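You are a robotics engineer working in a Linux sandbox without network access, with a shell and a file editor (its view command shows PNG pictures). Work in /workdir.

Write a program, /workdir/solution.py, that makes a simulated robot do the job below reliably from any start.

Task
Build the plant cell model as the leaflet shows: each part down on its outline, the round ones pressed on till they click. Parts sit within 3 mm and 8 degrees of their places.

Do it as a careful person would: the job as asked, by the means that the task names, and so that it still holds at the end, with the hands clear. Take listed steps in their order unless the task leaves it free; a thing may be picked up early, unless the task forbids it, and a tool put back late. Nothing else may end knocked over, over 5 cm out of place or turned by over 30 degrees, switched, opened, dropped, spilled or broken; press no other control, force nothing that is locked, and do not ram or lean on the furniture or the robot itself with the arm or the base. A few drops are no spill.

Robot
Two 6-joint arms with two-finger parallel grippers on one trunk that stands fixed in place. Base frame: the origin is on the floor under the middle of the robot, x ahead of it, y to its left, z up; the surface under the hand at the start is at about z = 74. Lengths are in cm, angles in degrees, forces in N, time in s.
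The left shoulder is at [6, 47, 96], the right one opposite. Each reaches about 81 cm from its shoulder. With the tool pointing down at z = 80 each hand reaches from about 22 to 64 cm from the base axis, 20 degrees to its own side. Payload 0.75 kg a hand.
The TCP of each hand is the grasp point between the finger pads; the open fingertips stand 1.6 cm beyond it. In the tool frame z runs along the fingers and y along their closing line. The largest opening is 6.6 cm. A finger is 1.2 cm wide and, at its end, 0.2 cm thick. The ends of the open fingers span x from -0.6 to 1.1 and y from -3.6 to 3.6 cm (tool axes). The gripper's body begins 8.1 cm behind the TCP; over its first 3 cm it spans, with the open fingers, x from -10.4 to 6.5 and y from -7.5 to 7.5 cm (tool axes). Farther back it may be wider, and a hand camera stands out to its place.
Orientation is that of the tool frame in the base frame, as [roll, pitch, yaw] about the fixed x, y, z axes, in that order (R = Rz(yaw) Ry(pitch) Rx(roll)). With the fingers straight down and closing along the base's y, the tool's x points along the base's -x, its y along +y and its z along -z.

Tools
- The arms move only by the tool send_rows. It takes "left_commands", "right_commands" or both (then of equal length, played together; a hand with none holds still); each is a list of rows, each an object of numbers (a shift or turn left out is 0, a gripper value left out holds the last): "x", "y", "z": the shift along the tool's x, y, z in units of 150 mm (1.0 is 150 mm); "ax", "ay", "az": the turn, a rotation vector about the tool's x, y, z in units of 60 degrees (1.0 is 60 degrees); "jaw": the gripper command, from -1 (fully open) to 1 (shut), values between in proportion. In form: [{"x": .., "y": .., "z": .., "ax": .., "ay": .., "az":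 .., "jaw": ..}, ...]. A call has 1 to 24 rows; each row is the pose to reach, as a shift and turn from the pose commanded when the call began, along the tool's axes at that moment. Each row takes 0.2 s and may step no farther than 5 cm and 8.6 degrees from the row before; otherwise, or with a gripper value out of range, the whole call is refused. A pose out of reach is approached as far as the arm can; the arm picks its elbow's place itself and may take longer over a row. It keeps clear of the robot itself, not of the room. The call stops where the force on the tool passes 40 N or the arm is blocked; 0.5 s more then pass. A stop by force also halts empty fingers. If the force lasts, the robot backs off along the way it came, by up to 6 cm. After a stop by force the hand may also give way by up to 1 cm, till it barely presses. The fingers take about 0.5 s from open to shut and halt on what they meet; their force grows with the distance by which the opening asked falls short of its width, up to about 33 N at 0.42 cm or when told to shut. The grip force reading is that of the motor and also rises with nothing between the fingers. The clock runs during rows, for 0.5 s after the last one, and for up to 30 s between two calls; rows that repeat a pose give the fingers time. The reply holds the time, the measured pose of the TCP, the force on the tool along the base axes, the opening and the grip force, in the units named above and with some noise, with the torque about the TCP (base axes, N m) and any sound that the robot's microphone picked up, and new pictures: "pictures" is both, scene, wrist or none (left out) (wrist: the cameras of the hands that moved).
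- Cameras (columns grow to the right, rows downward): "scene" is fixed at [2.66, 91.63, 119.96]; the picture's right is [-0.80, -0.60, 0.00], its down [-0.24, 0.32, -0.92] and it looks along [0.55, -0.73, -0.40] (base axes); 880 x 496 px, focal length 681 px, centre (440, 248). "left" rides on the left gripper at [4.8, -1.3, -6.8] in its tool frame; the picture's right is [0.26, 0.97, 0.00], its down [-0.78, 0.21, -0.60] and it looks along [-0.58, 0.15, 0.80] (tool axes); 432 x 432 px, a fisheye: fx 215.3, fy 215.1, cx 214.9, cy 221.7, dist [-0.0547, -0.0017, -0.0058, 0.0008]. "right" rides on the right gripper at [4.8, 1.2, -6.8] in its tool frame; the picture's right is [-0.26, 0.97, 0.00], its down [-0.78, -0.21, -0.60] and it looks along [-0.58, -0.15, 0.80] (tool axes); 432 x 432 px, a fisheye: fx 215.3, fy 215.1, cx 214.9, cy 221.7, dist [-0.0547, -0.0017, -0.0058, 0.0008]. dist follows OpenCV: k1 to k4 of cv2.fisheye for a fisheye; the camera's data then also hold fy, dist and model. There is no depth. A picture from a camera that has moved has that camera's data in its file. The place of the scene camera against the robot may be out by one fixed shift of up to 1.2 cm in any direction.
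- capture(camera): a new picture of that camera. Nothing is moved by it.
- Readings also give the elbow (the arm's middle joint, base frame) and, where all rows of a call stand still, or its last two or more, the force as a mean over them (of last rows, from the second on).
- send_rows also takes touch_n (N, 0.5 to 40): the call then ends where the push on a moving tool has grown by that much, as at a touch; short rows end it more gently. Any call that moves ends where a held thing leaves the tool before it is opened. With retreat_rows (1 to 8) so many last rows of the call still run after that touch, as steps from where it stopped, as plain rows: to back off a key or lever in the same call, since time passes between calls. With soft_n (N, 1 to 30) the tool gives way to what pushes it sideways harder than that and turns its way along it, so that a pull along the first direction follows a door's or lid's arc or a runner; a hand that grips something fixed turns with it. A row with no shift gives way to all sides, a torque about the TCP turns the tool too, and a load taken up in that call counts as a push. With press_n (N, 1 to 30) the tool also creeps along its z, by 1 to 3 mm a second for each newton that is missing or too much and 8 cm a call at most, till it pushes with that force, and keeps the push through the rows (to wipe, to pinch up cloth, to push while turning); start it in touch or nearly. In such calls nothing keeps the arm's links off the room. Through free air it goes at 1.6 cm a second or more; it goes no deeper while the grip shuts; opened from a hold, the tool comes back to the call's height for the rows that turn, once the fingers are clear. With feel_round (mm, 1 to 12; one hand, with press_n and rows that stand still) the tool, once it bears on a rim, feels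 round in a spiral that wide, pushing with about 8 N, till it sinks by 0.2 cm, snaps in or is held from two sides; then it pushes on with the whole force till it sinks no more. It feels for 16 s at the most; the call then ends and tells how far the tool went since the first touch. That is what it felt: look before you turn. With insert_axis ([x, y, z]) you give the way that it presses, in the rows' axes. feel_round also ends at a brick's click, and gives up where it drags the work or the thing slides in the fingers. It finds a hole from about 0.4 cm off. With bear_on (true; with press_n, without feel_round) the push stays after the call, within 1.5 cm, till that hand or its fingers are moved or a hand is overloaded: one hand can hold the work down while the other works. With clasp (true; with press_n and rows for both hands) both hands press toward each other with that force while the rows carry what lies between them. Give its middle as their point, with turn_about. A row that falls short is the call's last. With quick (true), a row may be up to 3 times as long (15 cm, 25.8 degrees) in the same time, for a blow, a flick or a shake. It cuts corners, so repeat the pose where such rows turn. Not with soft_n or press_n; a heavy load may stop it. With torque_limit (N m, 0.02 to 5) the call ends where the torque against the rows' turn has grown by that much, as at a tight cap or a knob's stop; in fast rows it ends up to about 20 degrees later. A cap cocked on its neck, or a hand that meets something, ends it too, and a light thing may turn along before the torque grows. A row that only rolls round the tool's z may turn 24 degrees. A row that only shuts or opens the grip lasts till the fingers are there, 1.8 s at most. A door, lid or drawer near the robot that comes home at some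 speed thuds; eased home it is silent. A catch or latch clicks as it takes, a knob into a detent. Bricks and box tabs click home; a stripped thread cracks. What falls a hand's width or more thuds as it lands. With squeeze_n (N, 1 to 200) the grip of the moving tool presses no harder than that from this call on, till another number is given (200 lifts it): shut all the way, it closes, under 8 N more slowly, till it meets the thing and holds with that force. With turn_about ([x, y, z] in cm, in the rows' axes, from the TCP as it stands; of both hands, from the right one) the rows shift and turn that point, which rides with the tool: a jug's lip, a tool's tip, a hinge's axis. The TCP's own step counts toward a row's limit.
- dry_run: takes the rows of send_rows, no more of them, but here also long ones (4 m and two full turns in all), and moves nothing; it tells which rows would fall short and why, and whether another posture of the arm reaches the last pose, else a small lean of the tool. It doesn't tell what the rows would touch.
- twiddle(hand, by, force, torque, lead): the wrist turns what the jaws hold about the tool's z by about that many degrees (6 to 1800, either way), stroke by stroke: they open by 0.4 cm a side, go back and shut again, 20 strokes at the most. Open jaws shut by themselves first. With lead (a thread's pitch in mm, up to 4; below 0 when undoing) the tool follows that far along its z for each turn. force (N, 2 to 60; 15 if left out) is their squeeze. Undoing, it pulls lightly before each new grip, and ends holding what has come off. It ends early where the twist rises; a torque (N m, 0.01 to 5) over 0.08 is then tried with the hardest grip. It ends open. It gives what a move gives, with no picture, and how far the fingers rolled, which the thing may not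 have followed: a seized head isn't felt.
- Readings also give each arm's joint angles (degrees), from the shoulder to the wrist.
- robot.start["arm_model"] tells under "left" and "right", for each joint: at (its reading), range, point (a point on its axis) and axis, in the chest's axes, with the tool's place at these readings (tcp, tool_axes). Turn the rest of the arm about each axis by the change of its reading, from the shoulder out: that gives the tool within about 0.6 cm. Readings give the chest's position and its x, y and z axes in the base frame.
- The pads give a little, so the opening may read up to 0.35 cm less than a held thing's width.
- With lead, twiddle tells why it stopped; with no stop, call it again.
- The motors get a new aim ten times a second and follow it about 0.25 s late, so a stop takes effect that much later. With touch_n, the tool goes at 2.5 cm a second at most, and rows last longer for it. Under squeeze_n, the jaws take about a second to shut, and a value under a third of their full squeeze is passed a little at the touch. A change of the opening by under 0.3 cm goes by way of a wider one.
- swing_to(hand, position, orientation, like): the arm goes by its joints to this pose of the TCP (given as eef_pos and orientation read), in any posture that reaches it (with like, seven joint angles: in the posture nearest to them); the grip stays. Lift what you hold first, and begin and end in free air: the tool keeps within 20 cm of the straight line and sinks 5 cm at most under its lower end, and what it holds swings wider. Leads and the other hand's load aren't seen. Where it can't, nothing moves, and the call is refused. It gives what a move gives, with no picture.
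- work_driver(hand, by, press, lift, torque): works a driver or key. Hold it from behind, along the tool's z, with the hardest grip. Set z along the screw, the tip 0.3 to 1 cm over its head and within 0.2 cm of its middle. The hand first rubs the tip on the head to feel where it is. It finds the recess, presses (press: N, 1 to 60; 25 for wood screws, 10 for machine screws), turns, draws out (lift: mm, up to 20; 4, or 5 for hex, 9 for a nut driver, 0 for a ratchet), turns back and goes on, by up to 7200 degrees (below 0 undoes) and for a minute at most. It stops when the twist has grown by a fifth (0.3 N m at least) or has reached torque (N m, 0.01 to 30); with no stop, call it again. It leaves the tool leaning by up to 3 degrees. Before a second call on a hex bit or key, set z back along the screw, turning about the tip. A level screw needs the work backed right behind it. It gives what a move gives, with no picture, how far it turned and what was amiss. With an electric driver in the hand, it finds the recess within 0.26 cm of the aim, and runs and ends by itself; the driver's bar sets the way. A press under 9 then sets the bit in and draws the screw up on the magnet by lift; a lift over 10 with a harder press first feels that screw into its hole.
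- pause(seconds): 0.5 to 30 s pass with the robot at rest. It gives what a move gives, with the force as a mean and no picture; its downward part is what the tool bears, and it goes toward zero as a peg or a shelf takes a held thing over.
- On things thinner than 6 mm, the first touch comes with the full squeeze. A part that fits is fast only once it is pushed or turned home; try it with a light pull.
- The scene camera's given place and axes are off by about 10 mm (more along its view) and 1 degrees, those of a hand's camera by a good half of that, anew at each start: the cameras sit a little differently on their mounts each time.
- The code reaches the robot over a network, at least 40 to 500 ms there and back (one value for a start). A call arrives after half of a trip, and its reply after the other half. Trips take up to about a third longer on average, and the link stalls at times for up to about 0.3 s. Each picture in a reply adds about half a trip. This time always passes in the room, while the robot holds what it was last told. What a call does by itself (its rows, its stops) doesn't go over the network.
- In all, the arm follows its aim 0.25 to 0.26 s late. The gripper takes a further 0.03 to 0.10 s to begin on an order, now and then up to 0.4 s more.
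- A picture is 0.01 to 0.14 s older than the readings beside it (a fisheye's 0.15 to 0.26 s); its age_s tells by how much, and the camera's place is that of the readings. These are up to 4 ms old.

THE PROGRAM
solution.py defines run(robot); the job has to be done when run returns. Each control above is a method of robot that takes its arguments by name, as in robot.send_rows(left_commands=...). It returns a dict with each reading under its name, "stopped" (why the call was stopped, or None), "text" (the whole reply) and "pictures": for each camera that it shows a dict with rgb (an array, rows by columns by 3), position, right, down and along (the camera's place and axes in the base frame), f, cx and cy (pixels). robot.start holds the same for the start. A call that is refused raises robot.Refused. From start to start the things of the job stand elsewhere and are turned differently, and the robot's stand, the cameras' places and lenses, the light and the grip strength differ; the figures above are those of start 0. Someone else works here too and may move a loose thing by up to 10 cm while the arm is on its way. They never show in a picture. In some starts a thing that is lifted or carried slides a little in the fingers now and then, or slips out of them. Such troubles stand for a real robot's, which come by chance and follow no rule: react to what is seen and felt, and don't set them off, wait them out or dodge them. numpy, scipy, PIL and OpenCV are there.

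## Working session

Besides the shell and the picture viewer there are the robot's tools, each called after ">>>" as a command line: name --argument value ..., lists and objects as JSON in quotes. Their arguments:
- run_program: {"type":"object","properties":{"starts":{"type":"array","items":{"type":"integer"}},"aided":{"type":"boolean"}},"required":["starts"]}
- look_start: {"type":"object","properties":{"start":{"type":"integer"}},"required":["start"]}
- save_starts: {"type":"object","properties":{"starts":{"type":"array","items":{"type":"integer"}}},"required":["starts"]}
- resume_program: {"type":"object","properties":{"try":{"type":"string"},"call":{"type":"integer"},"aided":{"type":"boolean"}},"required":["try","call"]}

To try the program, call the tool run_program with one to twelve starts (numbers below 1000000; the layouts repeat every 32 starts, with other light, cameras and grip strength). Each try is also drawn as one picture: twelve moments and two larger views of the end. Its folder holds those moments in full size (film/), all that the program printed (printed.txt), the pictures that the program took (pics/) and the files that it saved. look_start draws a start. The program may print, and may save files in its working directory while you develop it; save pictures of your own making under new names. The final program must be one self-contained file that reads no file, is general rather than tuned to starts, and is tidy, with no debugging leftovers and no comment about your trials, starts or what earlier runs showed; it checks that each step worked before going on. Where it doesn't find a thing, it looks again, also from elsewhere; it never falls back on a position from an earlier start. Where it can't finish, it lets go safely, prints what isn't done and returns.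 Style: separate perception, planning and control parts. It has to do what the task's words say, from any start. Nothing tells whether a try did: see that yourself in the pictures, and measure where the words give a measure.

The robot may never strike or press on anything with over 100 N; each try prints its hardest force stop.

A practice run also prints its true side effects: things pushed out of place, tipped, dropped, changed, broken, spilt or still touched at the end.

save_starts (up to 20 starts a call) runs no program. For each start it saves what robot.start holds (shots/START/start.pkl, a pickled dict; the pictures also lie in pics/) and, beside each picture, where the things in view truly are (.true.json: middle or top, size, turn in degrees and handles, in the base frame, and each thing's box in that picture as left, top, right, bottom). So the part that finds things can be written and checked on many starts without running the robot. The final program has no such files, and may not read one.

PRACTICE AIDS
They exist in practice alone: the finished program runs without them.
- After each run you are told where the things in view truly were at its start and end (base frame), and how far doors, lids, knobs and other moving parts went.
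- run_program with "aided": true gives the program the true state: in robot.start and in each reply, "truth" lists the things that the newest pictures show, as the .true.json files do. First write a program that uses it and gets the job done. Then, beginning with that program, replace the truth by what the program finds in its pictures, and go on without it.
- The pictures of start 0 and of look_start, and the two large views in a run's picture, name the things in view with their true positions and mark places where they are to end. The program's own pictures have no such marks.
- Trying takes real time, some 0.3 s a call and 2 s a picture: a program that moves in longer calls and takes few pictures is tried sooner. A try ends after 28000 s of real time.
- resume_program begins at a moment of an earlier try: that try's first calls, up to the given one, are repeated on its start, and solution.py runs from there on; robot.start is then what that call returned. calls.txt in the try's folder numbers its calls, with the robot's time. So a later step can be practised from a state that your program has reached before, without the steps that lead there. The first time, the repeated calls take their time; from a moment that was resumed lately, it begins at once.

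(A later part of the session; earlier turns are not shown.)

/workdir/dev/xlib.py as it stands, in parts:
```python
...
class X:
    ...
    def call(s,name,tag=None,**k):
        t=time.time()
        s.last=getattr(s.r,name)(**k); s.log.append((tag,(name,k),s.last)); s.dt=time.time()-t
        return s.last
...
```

>>> run_program --starts '[1]' --aided true

```text
start 1: the program crashed; ended at 10 s after 6 calls; force stops 0; side effects: none; picture: runs/003_start1/film.png
truly, at the start (base frame, cm): cell base middle [51.0, 3.0, 75.3], turned -90.0 degrees; blue vacuole middle [60.9, -30.6, 75.9], turned 81.0 degrees; green chloroplast middle [34.5, -29.2, 74.9], turned -179.0 degrees; green chloroplast middle [56.6, 23.6, 75.5], turned 9.0 degrees; green chloroplast middle [36.0, -18.5, 74.9], turned 33.0 degrees; orange mitochondrion middle [31.2, -4.8, 74.9], turned 148.0 degrees; orange mitochondrion middle [41.1, -40.5, 74.9], turned 1.0 degrees; orange mitochondrion middle [49.9, 44.5, 74.9], turned 155.0 degrees; pink golgi body middle [47.6, -21.2, 75.5], turned 19.0 degrees; teal reticulum middle [27.2, 31.5, 74.9], turned -89.0 degrees; yellow reticulum middle [66.6, 47.8, 74.9], turned 65.0 degrees; purple nucleus middle [72.4, 32.5, 75.4], turned 89.0 degrees; red vesicle middle [36.9, 18.0, 74.9], turned -103.0 degrees; red vesicle middle [54.1, -33.0, 75.5], turned -137.0 degrees; white starch grain middle [64.3, -14.1, 75.0], turned -156.0 degrees; black nucleolus middle [56.9, 34.4, 75.4], turned 162.0 degrees
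truly, at the end (base frame, cm): cell base middle [51.0, 3.0, 75.3], turned -90.0 degrees; blue vacuole middle [60.9, -30.6, 75.9], turned 81.0 degrees; green chloroplast middle [34.5, -29.2, 74.9], turned -179.0 degrees; green chloroplast middle [56.6, 23.6, 75.5], turned 9.0 degrees; green chloroplast middle [36.0, -18.5, 74.9], turned 33.0 degrees; orange mitochondrion middle [31.2, -4.8, 74.9], turned 148.0 degrees; orange mitochondrion middle [41.1, -40.5, 74.9], turned 1.0 degrees; orange mitochondrion middle [49.9, 44.5, 74.9], turned 155.0 degrees; pink golgi body middle [47.6, -21.2, 75.5], turned 19.0 degrees; teal reticulum middle [27.2, 31.5, 74.9], turned -89.0 degrees; yellow reticulum middle [66.6, 47.8, 74.9], turned 65.0 degrees; purple nucleus middle [72.4, 32.5, 75.4], turned 89.0 degrees; red vesicle middle [36.9, 18.0, 74.9], turned -103.0 degrees; red vesicle middle [54.1, -33.0, 75.5], turned -137.0 degrees; white starch grain middle [64.3, -14.1, 75.0], turned -156.0 degrees; black nucleolus middle [56.9, 34.4, 75.4], turned 162.0 degrees
/workdir/runs/003_start1 ['Refused', 'start']
park right err [ 0.1   0.23 -0.09] [-0.1  0.7  0.2] [8.3, 6.6, 2.3] None t 2.6 2.5
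park right err [-0.07 -0.11 -0.08] [ 0.3 -0.  -0.2] [8.4, 5.5, 2.3] None t 3.8 1.1
clock: 3.8
left_eef_pos: [45.94, 34.05, 100.08]
left_orientation: [179.7, -0.6, 179.8]
left_wrist_force: [1.4, -0.3, 0.8]
left_wrist_torque: [0.04, 0.28, -0.01]
left_finger_gap: 6.63
left_finger_force: 0.1
left_joint angles: [18.0, 12.8, 0.0, 84.6, -0.1, 83.3, 17.8]
left_elbow: [18.0, 42.98, 123.91]
right_eef_pos: [29.93, -30.11, 99.92]
right_orientation: [179.7, 0.0, 179.8]
right_wrist_force: [8.4, 5.5, 2.3]
right_wrist_torque: [-0.13, 0.26, 0.02]
right_finger_gap: 6.59
right_finger_force: 0.1
right_joint angles: [35.0, -11.2, 0.0, 114.1, 0.3, 77.0, 35.2]
right_elbow: [6.02, -47.17, 126.59]
right joints allow a turn about the tool's z of: [140.0, -210.0]
chest position: [0.0, -0.01, 95.99]
chest axes: [[1.0, 0.0, 0.0], [0.0, 1.0, 0.0], [0.0, 0.0, 1.0]]
a left err [-0.17  0.43  0.16] [ 0.2 -0.3  0.6] [-14.3, 14.5, -3.1] None t 6.3 2.1
a left err [0.15 0.01 0.  ] [ 0.1 -0.1 -0.2] [-15.5, 14.6, -3.4] None t 7.5 1.7
a left err [ 0.08 -0.11  0.04] [ 0.1 -0.1 -0.4] [-1.9, 3.2, 1.7] None t 8.7 1.1
taken dict_keys(['stopped', 'text', 'taken', 'truth', 'pictures'])
Traceback (most recent call last):
  File "solution.py", line 45, in run
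    x.go('left',[46,10,84],down(-35),it=2,tag='b'); x.shot('left','b')
    ~~~~^^^^^^^^^^^^^^^^^^^^^^^^^^^^^^^^^^^^^^^^^^
  File "solution.py", line 27, in go
    p,R0=s.pose(h)
         ~~~~~~^^^
  File "solution.py", line 10, in pose
    def pose(s,h): return np.array(s.last[h+'_eef_pos']),rpy(s.last[h+'_orientation'])
                                   ~~~~~~^^^^^^^^^^^^^^
KeyError: 'left_eef_pos'
```

```bash
cd /workdir; python3 - <<'E'
s=open('dev/xlib.py').read()
s=s.replace("s.last=getattr(s.r,name)(**k);","s.last={**s.last,'pictures':{},**getattr(s.r,name)(**k)};")
open('dev/xlib.py','w').write(s)
E
cat dev/xlib.py dev/e1.py > solution.py
```

```text
(no output)
```

>>> run_program --starts '[1]' --aided true

```text
start 1: the program ran to its end; ended at 95 s after 75 calls; force stops 0; side effects: none; picture: runs/004_start1/film.png
truly, at the start (base frame, cm): cell base middle [51.0, 3.0, 75.3], turned -90.0 degrees; blue vacuole middle [60.9, -30.6, 75.9], turned 81.0 degrees; green chloroplast middle [34.5, -29.2, 74.9], turned -179.0 degrees; green chloroplast middle [56.6, 23.6, 75.5], turned 9.0 degrees; green chloroplast middle [36.0, -18.5, 74.9], turned 33.0 degrees; orange mitochondrion middle [31.2, -4.8, 74.9], turned 148.0 degrees; orange mitochondrion middle [41.1, -40.5, 74.9], turned 1.0 degrees; orange mitochondrion middle [49.9, 44.5, 74.9], turned 155.0 degrees; pink golgi body middle [47.6, -21.2, 75.5], turned 19.0 degrees; teal reticulum middle [27.2, 31.5, 74.9], turned -89.0 degrees; yellow reticulum middle [66.6, 47.8, 74.9], turned 65.0 degrees; purple nucleus middle [72.4, 32.5, 75.4], turned 89.0 degrees; red vesicle middle [36.9, 18.0, 74.9], turned -103.0 degrees; red vesicle middle [54.1, -33.0, 75.5],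 turned -137.0 degrees; white starch grain middle [64.3, -14.1, 75.0], turned -156.0 degrees; black nucleolus middle [56.9, 34.4, 75.4], turned 162.0 degrees
truly, at the end (base frame, cm): cell base middle [51.0, 3.0, 75.3], turned -90.0 degrees; blue vacuole middle [60.9, -30.6, 75.9], turned 81.0 degrees; green chloroplast middle [34.5, -29.2, 74.9], turned -179.0 degrees; green chloroplast middle [56.6, 23.6, 75.5], turned 9.0 degrees; green chloroplast middle [36.0, -18.5, 74.9], turned 33.0 degrees; orange mitochondrion middle [31.2, -4.8, 74.9], turned 148.0 degrees; orange mitochondrion middle [41.1, -40.5, 74.9], turned 1.0 degrees; orange mitochondrion middle [49.9, 44.5, 74.9], turned 155.0 degrees; pink golgi body middle [47.6, -21.2, 75.5], turned 19.0 degrees; teal reticulum middle [27.2, 31.5, 74.9], turned -89.0 degrees; purple nucleus middle [72.4, 32.5, 75.4], turned 89.0 degrees; red vesicle middle [36.9, 18.0, 74.9], turned -103.0 degrees; red vesicle middle [54.1, -33.0, 75.5], turned -137.0 degrees; white starch grain middle [64.3, -14.1, 75.0], turned -156.0 degrees; black nucleolus middle [56.9, 34.4, 75.4], turned 162.0 degrees; parts board middle [53.6, -26.8, 74.5], turned -89.0 degrees
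.3]
[0, 0.1, 0] [49.25, 0.27, 80.71] [-173.9, -28.3, -51.1] [13.6, -17.2, -6.5] [48.8, 50.2, 0.0, 64.3, -8.4, 37.3, -175.4]
[0, 0.1, 0] [49.2, 0.39, 80.74] [-173.9, -28.4, -51.1] [15.7, -19.6, -5.8] [48.7, 49.9, 0.0, 64.9, -8.3, 36.9, -175.5]
[0, 0.1, 0] [49.23, 0.43, 80.74] [-173.9, -28.4, -51.1] [14.5, -17.9, -5.4] [48.7, 49.8, 0.0, 65.0, -8.3, 36.9, -175.5]
[0, -0.1, 0] [49.24, 0.45, 80.79] [-173.9, -28.4, -51.1] [8.6, -10.5, -5.1] [48.7, 49.8, 0.0, 65.0, -8.3, 36.8, -175.5]
[0, -0.1, 0] [49.25, 0.42, 80.81] [-173.9, -28.4, -51.1] [4.9, -5.7, -4.5] [48.7, 49.7, 0.0, 65.0, -8.3, 36.8, -175.5]
[0, -0.1, 0] [49.26, 0.41, 80.86] [-173.9, -28.5, -51.1] [-1.7, 2.7, -5.9] [48.7, 49.7, 0.0, 65.0, -8.3, 36.9, -175.5]
[0, -0.1, 0] [49.32, 0.35, 81.08] [-173.8, -28.5, -51.1] [-4.4, 5.7, -4.3] [48.7, 49.7, 0.0, 64.6, -8.3, 37.2, -175.5]
[0, -0.1, 0] [49.3, 0.28, 81.16] [-173.8, -28.6, -51.1] [-3.7, 4.1, -4.2] [48.7, 49.6, 0.0, 64.6, -8.3, 37.2, -175.5]
[0, -0.1, 0] [49.33, 0.08, 81.42] [-173.8, -28.8, -51.1] [-6.0, 8.8, -4.2] [48.8, 49.6, 0.0, 64.1, -8.3, 37.5, -175.4]
[0, 0, 0.1] [49.36, 0.07, 81.49] [-173.8, -28.9, -51.1] [-4.4, 5.7, -3.8] [48.8, 49.6, 0.0, 64.0, -8.3, 37.5, -175.4]
[0, 0, 0.1] [49.34, 0.09, 81.52] [-173.8, -28.8, -51.1] [-6.1, 8.0, -3.5] [48.9, 49.6, 0.0, 64.0, -8.3, 37.7, -175.4]
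[0, 0, 0.1] [49.34, 0.08, 81.56] [-173.8, -28.7, -51.1] [-4.0, 6.0, -4.0] [48.9, 49.6, 0.0, 63.9, -8.3, 37.9, -175.4]
[0, 0, 0.1] [49.35, 0.06, 81.61] [-173.8, -28.7, -51.1] [-3.7, 3.7, -4.7] [48.9, 49.5, 0.0, 63.8, -8.3, 37.9, -175.4]
[0, 0, 0.1] [49.36, 0.08, 81.64] [-173.8, -28.7, -51.1] [-5.0, 4.7, -4.9] [48.9, 49.5, 0.0, 63.8, -8.3, 38.1, -175.4]
[0, 0, 0.1] [49.33, 0.06, 81.73] [-173.8, -28.7, -51.1] [-1.8, 3.2, -5.1] [48.9, 49.5, 0.0, 63.7, -8.3, 38.1, -175.4]
[0, 0, -0.1] [49.34, 0.04, 81.78] [-173.8, -28.7, -51.1] [4.7, -5.9, -4.2] [48.9, 49.5, 0.0, 63.7, -8.3, 38.2, -175.4]
[0, 0, -0.1] [49.34, 0.03, 81.81] [-173.8, -28.8, -51.1] [4.0, -4.4, -3.4] [48.9, 49.4, 0.0, 63.7, -8.3, 38.2, -175.4]
[0, 0, -0.1] [49.35, 0.02, 81.85] [-173.8, -28.8, -51.1] [4.0, -4.3, -1.9] [48.9, 49.4, 0.0, 63.7, -8.3, 38.1, -175.4]
[0, 0, -0.1] [49.37, -0.02, 81.88] [-173.8, -28.9, -51.1] [3.1, -2.3, -2.2] [48.9, 49.4, 0.0, 63.7, -8.3, 38.1, -175.4]
[0, 0, -0.1] [49.4, -0.07, 81.93] [-173.8, -29.1, -51.2] [1.8, -1.8, -0.5] [48.9, 49.4, 0.0, 63.7, -8.3, 37.9, -175.4]
[0, 0, -0.1] [49.43, -0.1, 81.98] [-173.8, -29.2, -51.2] [2.5, -4.5, -1.3] [48.9, 49.4, 0.0, 63.6, -8.3, 37.8, -175.4]
```

```bash
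cd /workdir; cut -c1-200 runs/004_start1/printed.txt | sed -n '22,75p'; ls runs/004_start1 runs/004_start1/pics | head -40
```

```text
chest position: [0.0, -0.01, 95.99]
chest axes: [[1.0, 0.0, 0.0], [0.0, 1.0, 0.0], [0.0, 0.0, 1.0]]
a left err [-0.16  0.44  0.18] [ 0.2 -0.3  0.7] [-14.4, 14.6, -3.3] None t 6.3 2.4
a left err [ 0.16 -0.06  0.01] [ 0.1 -0.1 -0.1] [-15.3, 14.6, -3.4] None t 7.5 1.8
a left err [ 0.1  -0.13  0.01] [ 0.1 -0.1 -0.2] [6.2, -4.4, 4.7] None t 8.7 1.2
taken dict_keys(['stopped', 'text', 'clock', 'left_eef_pos', 'left_orientation', 'left_wrist_force', 'left_wrist_torque', 'left_finger_gap', 'left_finger_force', 'left_joint angles', 'left_elbow', 'ri
b left err [-0.18  0.22  0.04] [ 0.5  0.3 -0.4] [-14.4, 13.8, 1.7] None t 11.0 1.5
b left err [ 0.1  -0.04 -0.05] [-0.1 -0.4 -0.1] [-9.9, 9.6, 2.7] None t 12.2 0.9
c left err [-0.11  0.06 -2.16] [1.4 1.6 0.4] [14.8, -16.7, -4.0] None t 14.6 1.8
c left err [ 0.14 -0.09  0.11] [-0.3 -0.3 -0. ] [14.5, -14.6, -3.2] None t 15.8 1.1
d left err [-0.2  -0.46  2.09] [-1.6 -1.1  0.1] [-18.1, 14.7, 0.6] None t 19.1 2.4
d left err [-0.08  0.01  0.03] [ 0.2 -0.  -0.1] [-16.9, 15.1, 2.3] None t 20.3 2.0
e left err [-0.19  1.21 -0.82] [-0.1 -0.3 14.2] [-13.8, 13.8, 0.4] None t 23.9 2.9
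e left err [-0.25  1.2  -0.82] [ 0.   0.  12.9] [-13.8, 11.9, 1.1] None t 25.1 1.0
f left err [-0.27  0.16 -2.19] [1.4 1.4 0.1] [15.1, -16.4, -4.7] None t 28.6 2.5
f left err [-0.04  0.01 -0.01] [ 0.1  0.  -0.8] [12.0, -14.5, -3.3] None t 29.8 1.1
g left err [-0.02 -0.13  0.28] [-0.3 -0.1  0.2] [12.8, -12.9, -6.1] None t 33.0 1.8
g left err [ 0.04 -0.15  0.35] [-0.6 -0.3  0.1] [12.0, -10.1, -4.1] None t 34.2 1.1
h left err [0.2  0.22 1.55] [-0.6 -0.8 -0.3] [-15.9, 18.9, 1.4] None t 36.9 2.2
h left err [ 0.08 -0.06 -0.04] [-0.  -0.2  0.3] [-15.8, 20.7, 0.9] None t 38.0 1.8
i left err [ 10.03 -15.61  -9.17] [-30.6  -7.5  70.6] [14.8, -18.8, -5.9] None t 40.0 1.5
i left err [  9.83 -15.35  -9.11] [-30.   -7.6  70.3] [15.7, -18.7, -5.9] None t 41.1 1.1
j left err [  9.73 -15.12   0.84] [-35.    8.9 127.9] [15.7, -17.0, -6.0] None t 43.0 1.4
j left err [  9.5  -15.06   0.74] [-34.9   8.5 127.5] [16.8, -18.3, -5.2] None t 44.2 2.0
1 0.0 25.9 46.5
0.5 1.59 0.2 48.1
0 3.3 0.1 49.7
-0.5 4.89 0.0 51.2
-1 6.61 0.1 52.5
[0.1, 0, 0] [49.39, -0.04, 80.89] [-174.2, -28.5, -50.6] [0.7, -1.3, -5.7] [48.9, 50.6, 0.0, 63.1, -8.1, 37.9, -175.2]
[0.1, 0, 0] [49.47, -0.02, 80.95] [-173.9, -28.5, -50.8] [2.0, -2.6, -4.7] [48.9, 50.6, 0.0, 63.1, -8.4, 37.9, -175.1]
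[0.1, 0, 0] [49.5, -0.04, 81.07] [-173.8, -28.6, -50.9] [-5.5, 7.2, -4.4] [48.9, 50.6, 0.0, 63.0, -8.5, 38.0, -175.1]
[0.1, 0, 0] [49.55, -0.06, 81.13] [-173.8, -28.7, -50.9] [-4.4, 5.5, -4.5] [48.9, 50.5, 0.0, 62.9, -8.5, 38.0, -175.1]
[0.1, 0, 0] [49.62, -0.17, 81.37] [-173.8, -28.9, -50.8] [-6.9, 7.8, -3.7] [48.9, 50.5, 0.0, 62.5, -8.5, 38.2, -175.1]
[0.1, 0, 0] [49.75, -0.19, 81.52] [-173.8, -29.0, -50.8] [-8.8, 8.5, -2.6] [48.8, 50.5, 0.0, 62.3, -8.4, 38.3, -175.1]
[-0.1, 0, 0] [49.77, -0.21, 81.57] [-173.8, -29.1, -50.8] [2.7, -3.0, -2.7] [48.8, 50.5, 0.0, 62.2, -8.4, 38.3, -175.1]
[-0.1, 0, 0] [49.78, -0.23, 81.63] [-173.8, -29.1, -50.8] [7.5, -8.6, -1.2] [48.8, 50.5, 0.0, 62.2, -8.4, 38.3, -175.1]
[-0.1, 0, 0] [49.76, -0.21, 81.61] [-173.8, -29.1, -50.8] [12.4, -13.5, -1.6] [48.8, 50.4, 0.0, 62.3, -8.5, 38.2, -175.1]
[-0.1, 0, 0] [49.76, -0.2, 81.61] [-173.8, -29.1, -50.7] [6.8, -7.8, -2.7] [48.8, 50.4, 0.0, 62.3, -8.6, 38.2, -175.0]
[-0.1, 0, 0] [49.63, -0.19, 81.48] [-173.8, -29.0, -50.8] [11.1, -11.7, -3.6] [48.9, 50.4, 0.0, 62.5, -8.6, 38.2, -175.0]
[-0.1, 0, 0] [49.52, -0.16, 81.33] [-173.8, -28.9, -51.0] [14.5, -16.0, -3.6] [48.9, 50.4, 0.0, 62.8, -8.4, 38.0, -175.2]
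[0, 0.1, 0] [49.43, -0.08, 81.18] [-173.8, -28.7, -51.0] [15.2, -17.1, -3.1] [48.9, 50.3, 0.0, 63.2, -8.4, 37.8, -175.2]
[0, 0.1, 0] [49.35, 0.03, 80.98] [-173.9, -28.5, -51.0] [14.2, -17.4, -4.6] [48.9, 50.3, 0.0, 63.7, -8.4, 37.6, -175.2]
[0, 0.1, 0] [49.22, 0.19, 80.68] [-173.9, -28.3, -51.1] [15.0, -18.4, -5.9] [48.9, 50.2, 0.0, 64.2, -8.4, 37.3, -175.3]
[0, 0.1, 0] [49.25, 0.27, 80.71] [-173.9, -28.3, -51.1] [13.6, -17.2, -6.5] [48.8, 50.2, 0.0, 64.3, -8.4, 37.3, -175.4]
[0, 0.1, 0] [49.2, 0.39, 80.74] [-173.9, -28.4, -51.1] [15.7, -19.6, -5.8] [48.7, 49.9, 0.0, 64.9, -8.3, 36.9, -175.5]
[0, 0.1, 0] [49.23, 0.43, 80.74] [-173.9, -28.4, -51.1] [14.5, -17.9, -5.4] [48.7, 49.8, 0.0, 65.0, -8.3, 36.9, -175.5]
[0, -0.1, 0] [49.24, 0.45, 80.79] [-173.9, -28.4, -51.1] [8.6, -10.5, -5.1] [48.7, 49.8, 0.0, 65.0, -8.3, 36.8, -175.5]
[0, -0.1, 0] [49.25, 0.42, 80.81] [-173.9, -28.4, -51.1] [4.9, -5.7, -4.5] [48.7, 49.7, 0.0, 65.0, -8.3, 36.8, -175.5]
[0, -0.1, 0] [49.26, 0.41, 80.86] [-173.9, -28.5, -51.1] [-1.7, 2.7, -5.9] [48.7, 49.7, 0.0, 65.0, -8.3, 36.9, -175.5]
[0, -0.1, 0] [49.32, 0.35, 81.08] [-173.8, -28.5, -51.1] [-4.4, 5.7, -4.3] [48.7, 49.7, 0.0, 64.6, -8.3, 37.2, -175.5]
[0, -0.1, 0] [49.3, 0.28, 81.16] [-173.8, -28.6, -51.1] [-3.7, 4.1, -4.2] [48.7, 49.6, 0.0, 64.6, -8.3, 37.2, -175.5]
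[0, -0.1, 0] [49.33, 0.08, 81.42] [-173.8, -28.8, -51.1] [-6.0, 8.8, -4.2] [48.8, 49.6, 0.0, 64.1, -8.3, 37.5, -175.4]
[0, 0, 0.1] [49.36, 0.07, 81.49] [-173.8, -28.9, -51.1] [-4.4, 5.7, -3.8] [48.8, 49.6, 0.0, 64.0, -8.3, 37.5, -175.4]
runs/004_start1:
calls.txt
film
film.png
log.pkl
pics
printed.txt
solution.py

runs/004_start1/pics:
000_left.json
000_left.png
000_right.json
000_right.png
000_scene.json
000_scene.png
007_left.json
007_left.png
011_left.json
011_left.png
014_left.json
014_left.png
018_left.json
018_left.png
022_left.json
022_left.png
025_left.json
025_left.png
026_scene.json
026_scene.png
029_left.json
029_left.png
033_left.json
033_left.png
036_left.json
036_left.png
040_left.json
040_left.png
041_left.json
041_left.png
```

View /workdir/runs/004_start1/film.png

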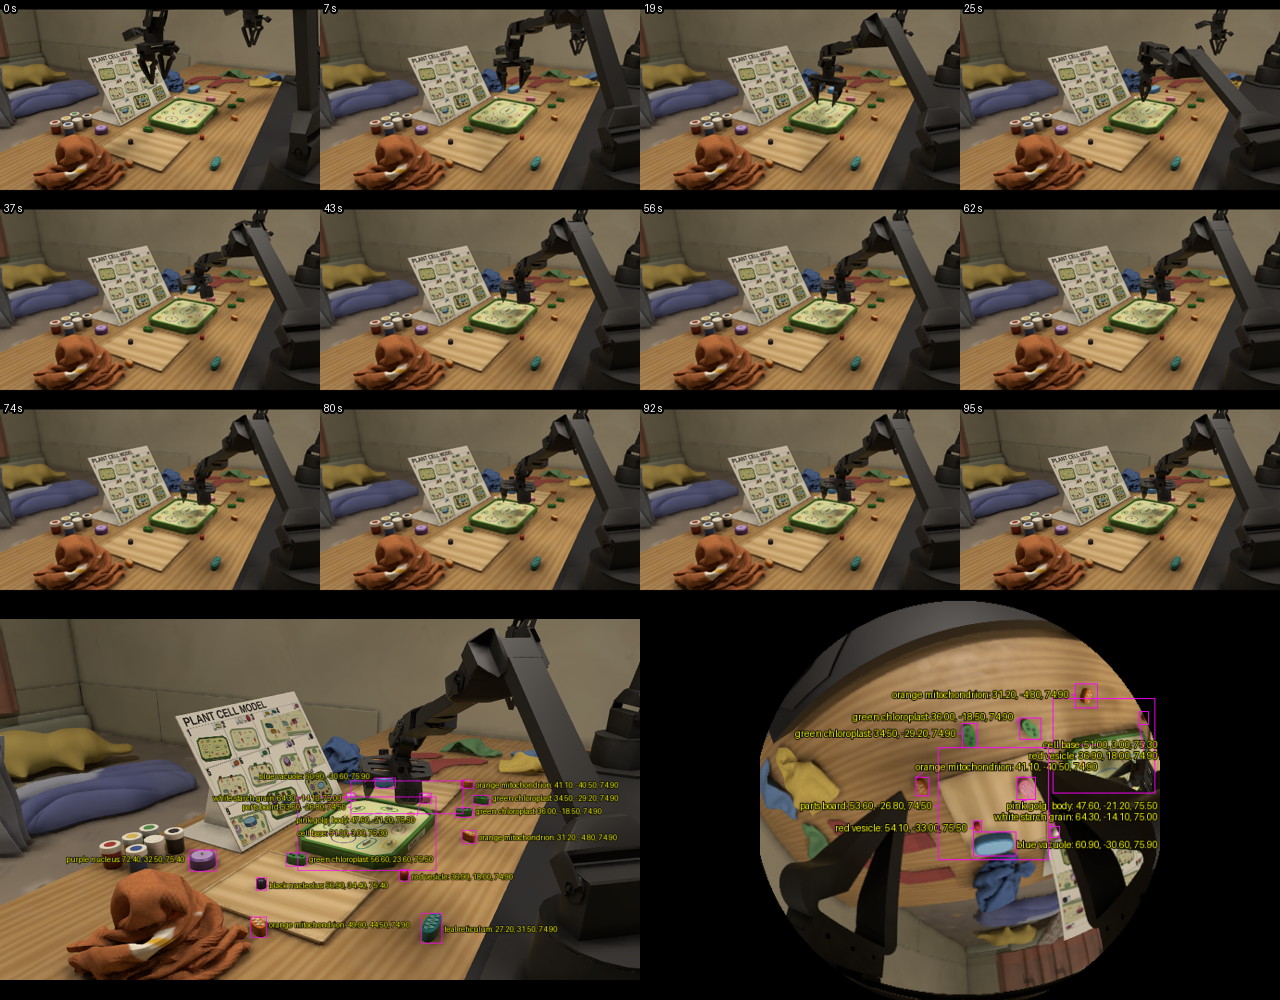

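```bash
cd /workdir; cat > dev/mont.py <<'E'
import sys,cv2,numpy as np
out=sys.argv[1]; cols=int(sys.argv[2]); sc=float(sys.argv[3]); fs=sys.argv[4:]
ims=[]
for f in fs:
    im=cv2.imread(f); im=cv2.resize(im,None,fx=sc,fy=sc,interpolation=cv2.INTER_CUBIC if sc>1 else cv2.INTER_AREA)
    cv2.putText(im,f.split('/')[-1][:-4],(2,12),0,0.45,(255,255,255),1); ims.append(im)
H=max(i.shape[0] for i in ims);W=max(i.shape[1] for i in ims)
ims=[cv2.copyMakeBorder(i,0,H-i.shape[0],0,W-i.shape[1],0) for i in ims]
while len(ims)%cols: ims.append(np.zeros_like(ims[0]))
cv2.imwrite(out,np.vstack([np.hstack(ims[i:i+cols]) for i in range(0,len(ims),cols)]))
E
cd runs/004_start1/pics; python3 /workdir/dev/mont.py /workdir/v/a.png 2 1.8 007_left.png 011_left.png 025_left.png 029_left.png
```

```text
(no output)
```

View /workdir/v/a.png

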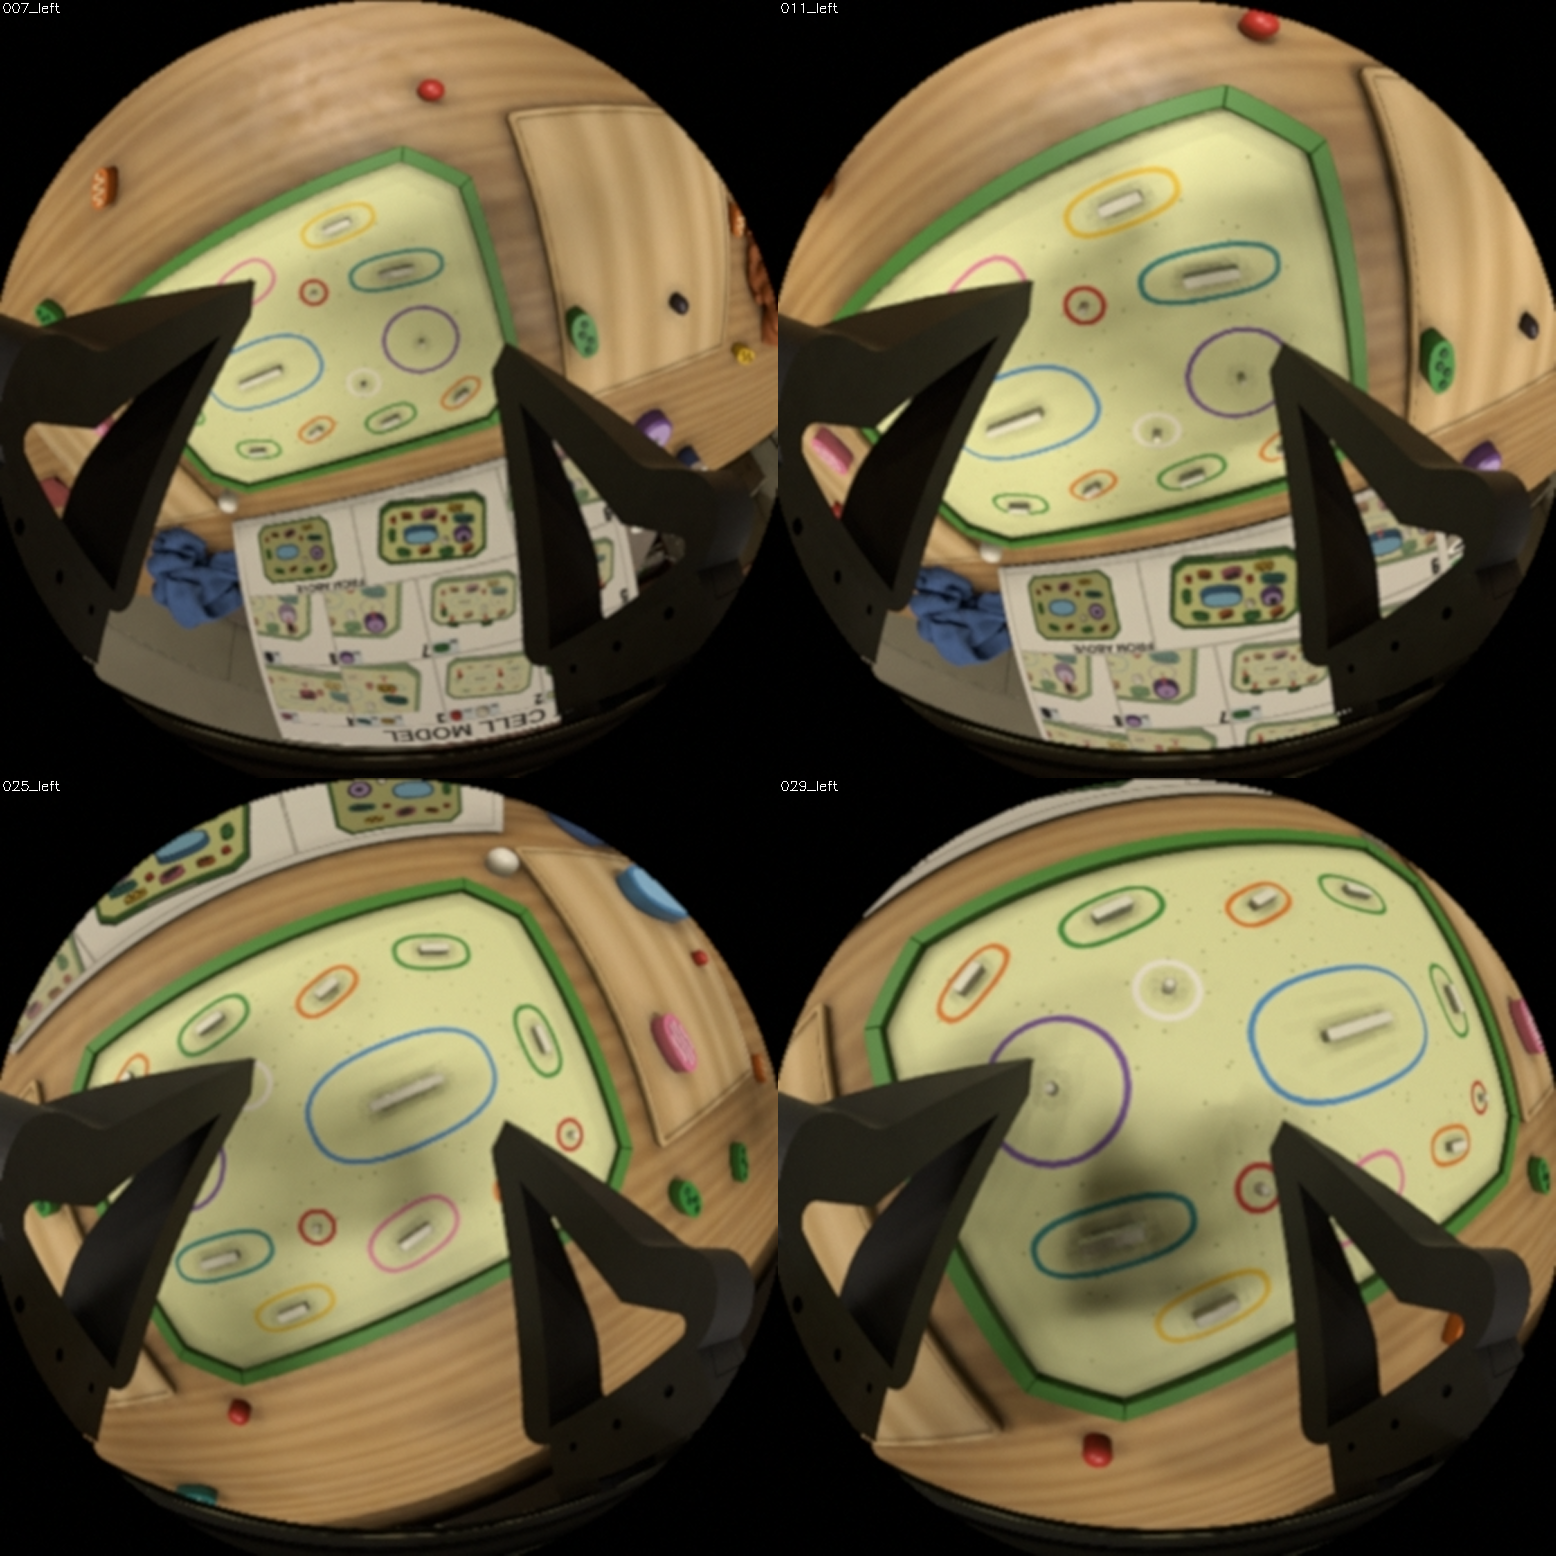

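```bash
cd /workdir; cat > dev/g0.py <<'E'
import numpy as np, cv2, pickle
from scipy.spatial.transform import Rotation as Rot
class Cam:
    def __init__(s,p):
        s.rgb=p['rgb']; s.R=np.array([p['right'],p['down'],p['along']],float).T
        u,_,vt=np.linalg.svd(s.R); s.R=u@vt
        s.t=np.array(p['position'],float); s.fx=p['f']; s.fy=p.get('fy',p['f']); s.cx=p['cx']; s.cy=p['cy']; s.k=p.get('dist')
    def pc(s,X):
        if s.k is None: return np.stack([s.fx*X[...,0]/X[...,2]+s.cx,s.fy*X[...,1]/X[...,2]+s.cy],-1)
        r=np.hypot(X[...,0],X[...,1])+1e-12; th=np.arctan2(r,X[...,2]); t2=th*th; k=s.k
        d=th*(1+t2*(k[0]+t2*(k[1]+t2*(k[2]+t2*k[3]))))/r
        return np.stack([s.fx*X[...,0]*d+s.cx,s.fy*X[...,1]*d+s.cy],-1)
    def proj(s,P): return s.pc((np.asarray(P,float)-s.t)@s.R)
    def rays(s,uv):
        uv=np.asarray(uv,float); x=(uv[...,0]-s.cx)/s.fx; y=(uv[...,1]-s.cy)/s.fy
        if s.k is None:
            d=np.stack([x,y,np.ones_like(x)],-1); return d/np.linalg.norm(d,axis=-1,keepdims=True)
        td=np.hypot(x,y)+1e-12; th=td.copy(); k=s.k
        for _ in range(8):
            t2=th*th; th=td/(1+t2*(k[0]+t2*(k[1]+t2*(k[2]+t2*k[3]))))
        return np.stack([x/td*np.sin(th),y/td*np.sin(th),np.cos(th)],-1)
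    def hit(s,uv,z):
        d=s.rays(uv)@s.R.T; return s.t+d*((z-s.t[2])/d[...,2])[...,None]
def rectify(c,T,z,w=36,h=28,ppc=30):
    xs=(np.arange(int(w*ppc))+.5)/ppc-w/2; ys=h/2-(np.arange(int(h*ppc))+.5)/ppc
    X,Y=np.meshgrid(xs,ys); P=np.stack([X,Y,np.full_like(X,z)],-1)@T[:3,:3].T+T[:3,3]
    uv=c.proj(P).astype(np.float32); return cv2.remap(c.rgb,uv[...,0],uv[...,1],cv2.INTER_CUBIC)
def T2(x,y,z,yaw):
    T=np.eye(4); T[:3,:3]=Rot.from_euler('z',yaw,degrees=True).as_matrix(); T[:3,3]=x,y,z; return T
def save(n,im): cv2.imwrite('/workdir/v/'+n+'.png',np.ascontiguousarray(im[...,::-1]))
E
cd dev; python3 - <<'E'
from g0 import *
L=pickle.load(open('../runs/004_start1/log.pkl','rb'))
C={t:Cam(r['pictures']['left']) for t,a,r in L if a and a[0]=='capture' and 'left' in r['pictures']}
T=T2(51,3,74,-90)
ims=[rectify(C[k],T,1.6,ppc=20) for k in 'acfh']
for im in ims:
    cv2.rectangle(im,(60,60),(660,500),(255,0,0),1)
save('a',np.vstack([np.hstack(ims[:2]),np.hstack(ims[2:])]))
E
```

```text
(no output)
```

View /workdir/v/a.png

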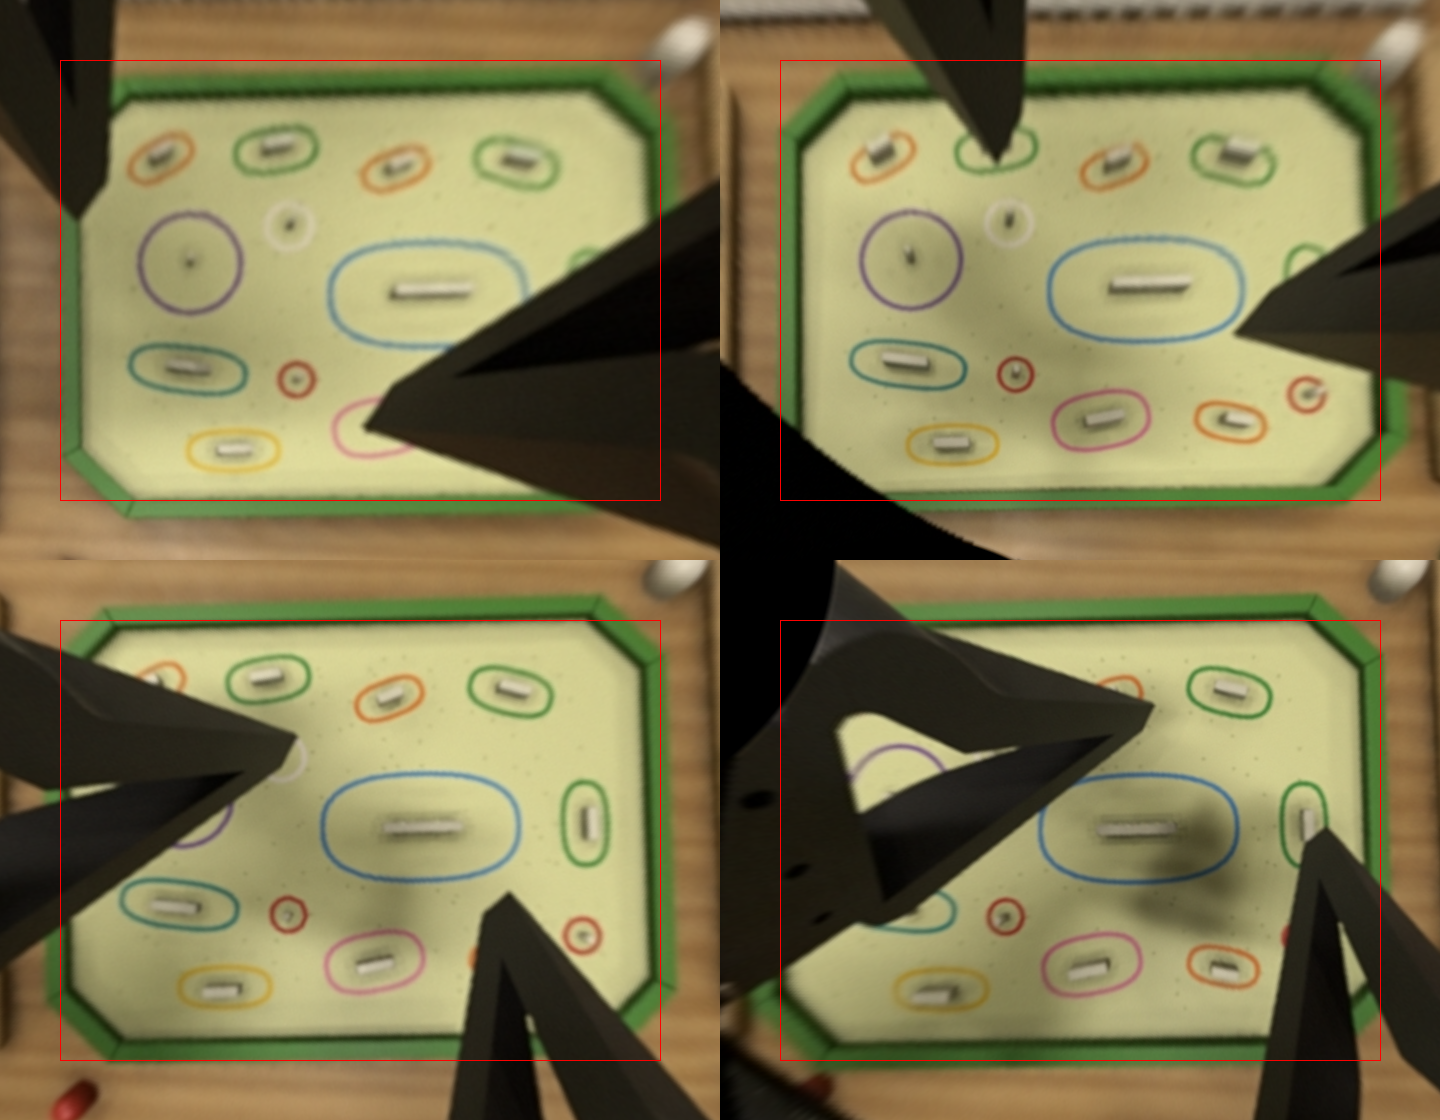

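```bash
cd /workdir/dev; cat > ba.py <<'E'
from g0 import *
from scipy.optimize import least_squares
from scipy.ndimage import map_coordinates, gaussian_filter1d
SL=[('mito',-9.85,6.15,30,1.7,.9),('chloro',-4.2,6.5,5,2.05,1.1),('mito',1.7,5.7,20,1.7,.9),('chloro',7.7,6.0,-15,2.05,1.1),('nuc',-8.45,1.0,0,2.55,2.55),('starch',-3.55,2.85,0,1.15,1.15),('vac',3.35,-.5,0,4.85,2.65),('chloro',11.4,-.4,90,2.05,1.1),('teal',-8.6,-4.2,-8,2.9,1.15),('ves',-3.25,-4.7,0,.85,.85),('yellow',-6.4,-8.25,0,2.25,1.0),('golgi',1.05,-7,10,2.4,1.4),('mito',7.5,-7.1,-10,1.7,.9),('ves',11.35,-5.7,0,.85,.85)]
COL={'mito':(215,125,45),'chloro':(70,135,50),'nuc':(110,65,125),'starch':(225,222,195),'vac':(85,140,180),'teal':(45,120,110),'ves':(175,55,40),'yellow':(220,185,55),'golgi':(210,115,130)}
FL=np.array([212,210,145.])
def se(a,b,n,t):
    c,s=np.cos(t),np.sin(t); return np.stack([a*np.sign(c)*abs(c)**(2/n),b*np.sign(s)*abs(s)**(2/n)],-1)
def outl(p,N):
    t=np.linspace(0,2*np.pi,2000,endpoint=False); q=se(p[3],p[4],p[5],t)
    l=np.r_[0,np.cumsum(np.linalg.norm(np.diff(q,axis=0),axis=1))]; i=np.searchsorted(l,np.linspace(0,l[-1],N,endpoint=False))
    tg=q[(i+1)%2000]-q[i-1]; tg/=np.linalg.norm(tg,axis=1)[:,None]
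    c,s=np.cos(np.radians(p[2])),np.sin(np.radians(p[2])); R=np.array([[c,-s],[s,c]])
    return q[i]@R.T+p[:2],tg@R.T
def sdist(p,xy):
    c,s=np.cos(np.radians(p[2])),np.sin(np.radians(p[2])); q=abs((xy-p[:2])@np.array([[c,-s],[s,c]]))+1e-9
    a,b,n=p[3:6]; F=((q[:,0]/a)**n+(q[:,1]/b)**n)**(1/n)
    g=np.hypot((q[:,0]/a)**(n-1)/a,(q[:,1]/b)**(n-1)/b)*F**(1-n); return (F-1)/g
def detect(c,pars,rng):
    L=np.log(c.rgb.astype(np.float32)+8); out=[]
    for k,p in enumerate(pars):
        q,tg=outl(p,int(12*(p[3]+p[4])))
        u=c.proj(np.c_[q,0*q[:,0]]); t=c.proj(np.c_[q+.01*tg,0*q[:,0]])-u; t/=np.linalg.norm(t,axis=1)[:,None]; n=np.c_[t[:,1],-t[:,0]]
        s=np.arange(-rng-5,rng+5.01,.5); uv=(u[:,None]+s[None,:,None]*n[:,None]).astype(np.float32)
        pr=sum(cv2.remap(L,uv[...,0]+d*t[:,:1].astype(np.float32),uv[...,1]+d*t[:,1:].astype(np.float32),cv2.INTER_LINEAR) for d in(-1,0,1))/3
        cv=np.log(np.array(COL[SL[k][0]])+8)-np.log(FL+8); cv-=0.6*cv.mean(); m=np.linalg.norm(cv); cv/=m
        f=gaussian_filter1d(pr@(cv-0.6*cv.mean()),1.5,axis=1)/m; w=9
        a=f[:,w:-w]-f[:,:-2*w]; b=f[:,w:-w]-f[:,2*w:]; r=np.minimum(a,b)
        i=r[:,1:-1].argmax(1)+1; j=np.arange(len(i)); ok=r[j,i]>0.25
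        g=a+b
        i=np.clip(i,3,g.shape[1]-4); i=i-2+np.argmax(np.stack([g[j,i+d] for d in range(-2,3)],1),1)
        d=np.clip(.5*(g[j,i-1]-g[j,i+1])/(g[j,i-1]-2*g[j,i]+g[j,i+1]-1e-9),-1,1)
        ok&=(pr[j,i].min(1)>np.log(50))&(pr[j,i+2*w].min(1)>np.log(50))
        pos=u+(s[i+w]+d*.5)[:,None]*n
        sc=np.linalg.norm(c.proj(np.c_[q+.01*np.c_[tg[:,1],-tg[:,0]],0*q[:,0]])-u,axis=1)/.01
        ok&=sc>4
        out.append((c.rays(pos[ok]),sc[ok],pos[ok]))
    return out
def res(R,t,det,pars):
    o=[]
    for p,(ray,sc,_) in zip(pars,det):
        d=ray@R.T; xy=(t-d*(t[2]/d[:,2:]))[:,:2]; o.append(sdist(p,xy)*sc)
    return np.concatenate(o)
def fitpose(c,pars,rngs=(14,10,6,4,3)):
    for rng in rngs:
        det=detect(c,pars,rng); R0,t0=c.R.copy(),c.t.copy()
        f=lambda x:np.r_[res(Rot.from_rotvec(x[:3]/50).as_matrix()@R0,t0+x[3:],det,pars),x*.3]
        x=least_squares(f,np.zeros(6),loss='cauchy',f_scale=rng/6).x
        c.R=Rot.from_rotvec(x[:3]/50).as_matrix()@R0; c.t=t0+x[3:]
    r=res(c.R,c.t,det,pars); return len(r),np.median(abs(r))
if __name__=='__main__':
    L=pickle.load(open('../runs/004_start1/log.pkl','rb'))
    T=T2(51,3,75.6,-90); C=[]
    pars=[np.array([*s[1:],2. if s[4]==s[5] else 2.6]) for s in SL]
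    for t,a,r in L:
        if a and a[0]=='capture' and 'left' in r['pictures'] and t!='j':
            c=Cam(r['pictures']['left']); c.R=T[:3,:3].T@c.R; c.t=(c.t-T[:3,3])@T[:3,:3]; c.R0,c.t0=c.R.copy(),c.t.copy()
            best=None
            for dx in(-1,0,1):
              for dy in (-1,0,1):
                c.R,c.t=c.R0.copy(),c.t0+[dx,dy,0]; n,m=fitpose(c,pars,(8,5,3))
                if best is None or n>best[0]: best=(n,m,c.R,c.t)
            c.R,c.t=best[2:]; print(t,fitpose(c,pars,(4,3)),np.round(c.t-c.t0,2)); C.append(c)
    for it in range(3):
        D=[detect(c,pars,3) for c in C]
        def unpack(x):
            P=x[:84].reshape(14,6).copy()
            for k,s in enumerate(SL):
                if s[4]==s[5]: P[k,2]=0;P[k,4]=P[k,3];P[k,5]=2
            return P,[(Rot.from_rotvec(y[:3]/50).as_matrix()@c.R,c.t+y[3:]) for c,y in zip(C,x[84:].reshape(-1,6))]
        x0=np.r_[np.ravel(pars),np.zeros(6*len(C))]
        def f(x):
            P,ps=unpack(x); return np.concatenate([res(R,t,d,P) for (R,t),d in zip(ps,D)]+[(x-x0)*.05])
        x=least_squares(f,x0,loss='soft_l1',f_scale=.3,max_nfev=12).x; pars,ps=unpack(x)
        for c,(R,t) in zip(C,ps): c.R,c.t=R,t
        print([round(np.median(abs(res(c.R,c.t,d,pars))),3) for c,d in zip(C,D)])
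    for s,p in zip(SL,pars): print(s[0],np.round(p,3))
    pickle.dump((pars,C),open('ba1.pkl','wb'))
E
time python3 ba.py
```

```text
a (253, np.float64(0.3661343655839143)) [-0.14  0.03 -0.28]
b (310, np.float64(0.4970839878268824)) [-0.07  0.08 -0.07]
c (409, np.float64(0.41264922086485206)) [ 0.06 -0.11  0.07]
d (399, np.float64(0.7893620742093623)) [ 0.46 -0.33 -0.5 ]
e (462, np.float64(0.6520341736373626)) [ 0.56 -0.67 -0.44]
f (420, np.float64(0.6039990478691613)) [ 0.02 -0.87 -0.45]
g (433, np.float64(0.802913524149129)) [ 0.33 -1.23 -0.44]
h (304, np.float64(0.587249681727442)) [ 0.52 -1.44 -0.34]
i (360, np.float64(0.6585375329302886)) [ 0.19 -1.05 -0.31]
[np.float64(0.132), np.float64(0.191), np.float64(0.125), np.float64(0.127), np.float64(0.133), np.float64(0.151), np.float64(0.138), np.float64(0.169), np.float64(0.14)]
[np.float64(0.008), np.float64(0.013), np.float64(0.006), np.float64(0.007), np.float64(0.007), np.float64(0.006), np.float64(0.015), np.float64(0.009), np.float64(0.009)]
[np.float64(0.054), np.float64(0.071), np.float64(0.043), np.float64(0.053), np.float64(0.051), np.float64(0.04), np.float64(0.051), np.float64(0.036), np.float64(0.04)]
mito [-2.731 -1.054 30.569  0.194  0.097  2.498]
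chloro [-2.076 -1.012  8.392  0.227  0.12   2.56 ]
mito [-1.406 -1.13  20.421  0.188  0.098  2.522]
chloro [ -0.733  -1.107 -14.394   0.226   0.119   2.517]
nuc [-2.565 -1.652  0.     0.281  0.281  2.   ]
starch [-2.007 -1.448  0.     0.125  0.125  2.   ]
vac [-1.245 -1.845  0.354  0.54   0.293  2.582]
chloro [-0.341 -1.84  89.834  0.226  0.12   2.521]
teal [-2.584 -2.255 -7.616  0.321  0.125  2.563]
ves [-1.98  -2.292  0.     0.096  0.096  2.   ]
yellow [-2.336 -2.71   0.31   0.248  0.109  2.551]
golgi [-1.51  -2.584 10.231  0.267  0.154  2.512]
mito [ -0.797  -2.602 -11.693   0.19    0.097   2.524]
ves [-0.37  -2.47   0.     0.093  0.093  2.   ]/workdir/dev/ba.py:17: RuntimeWarning: invalid value encountered in power
  a,b,n=p[3:6]; F=((q[:,0]/a)**n+(q[:,1]/b)**n)**(1/n)
/workdir/dev/ba.py:18: RuntimeWarning: invalid value encountered in power
  g=np.hypot((q[:,0]/a)**(n-1)/a,(q[:,1]/b)**(n-1)/b)*F**(1-n); return (F-1)/g

real	1m18.611s
user	1m20.612s
sys	0m1.546s
```

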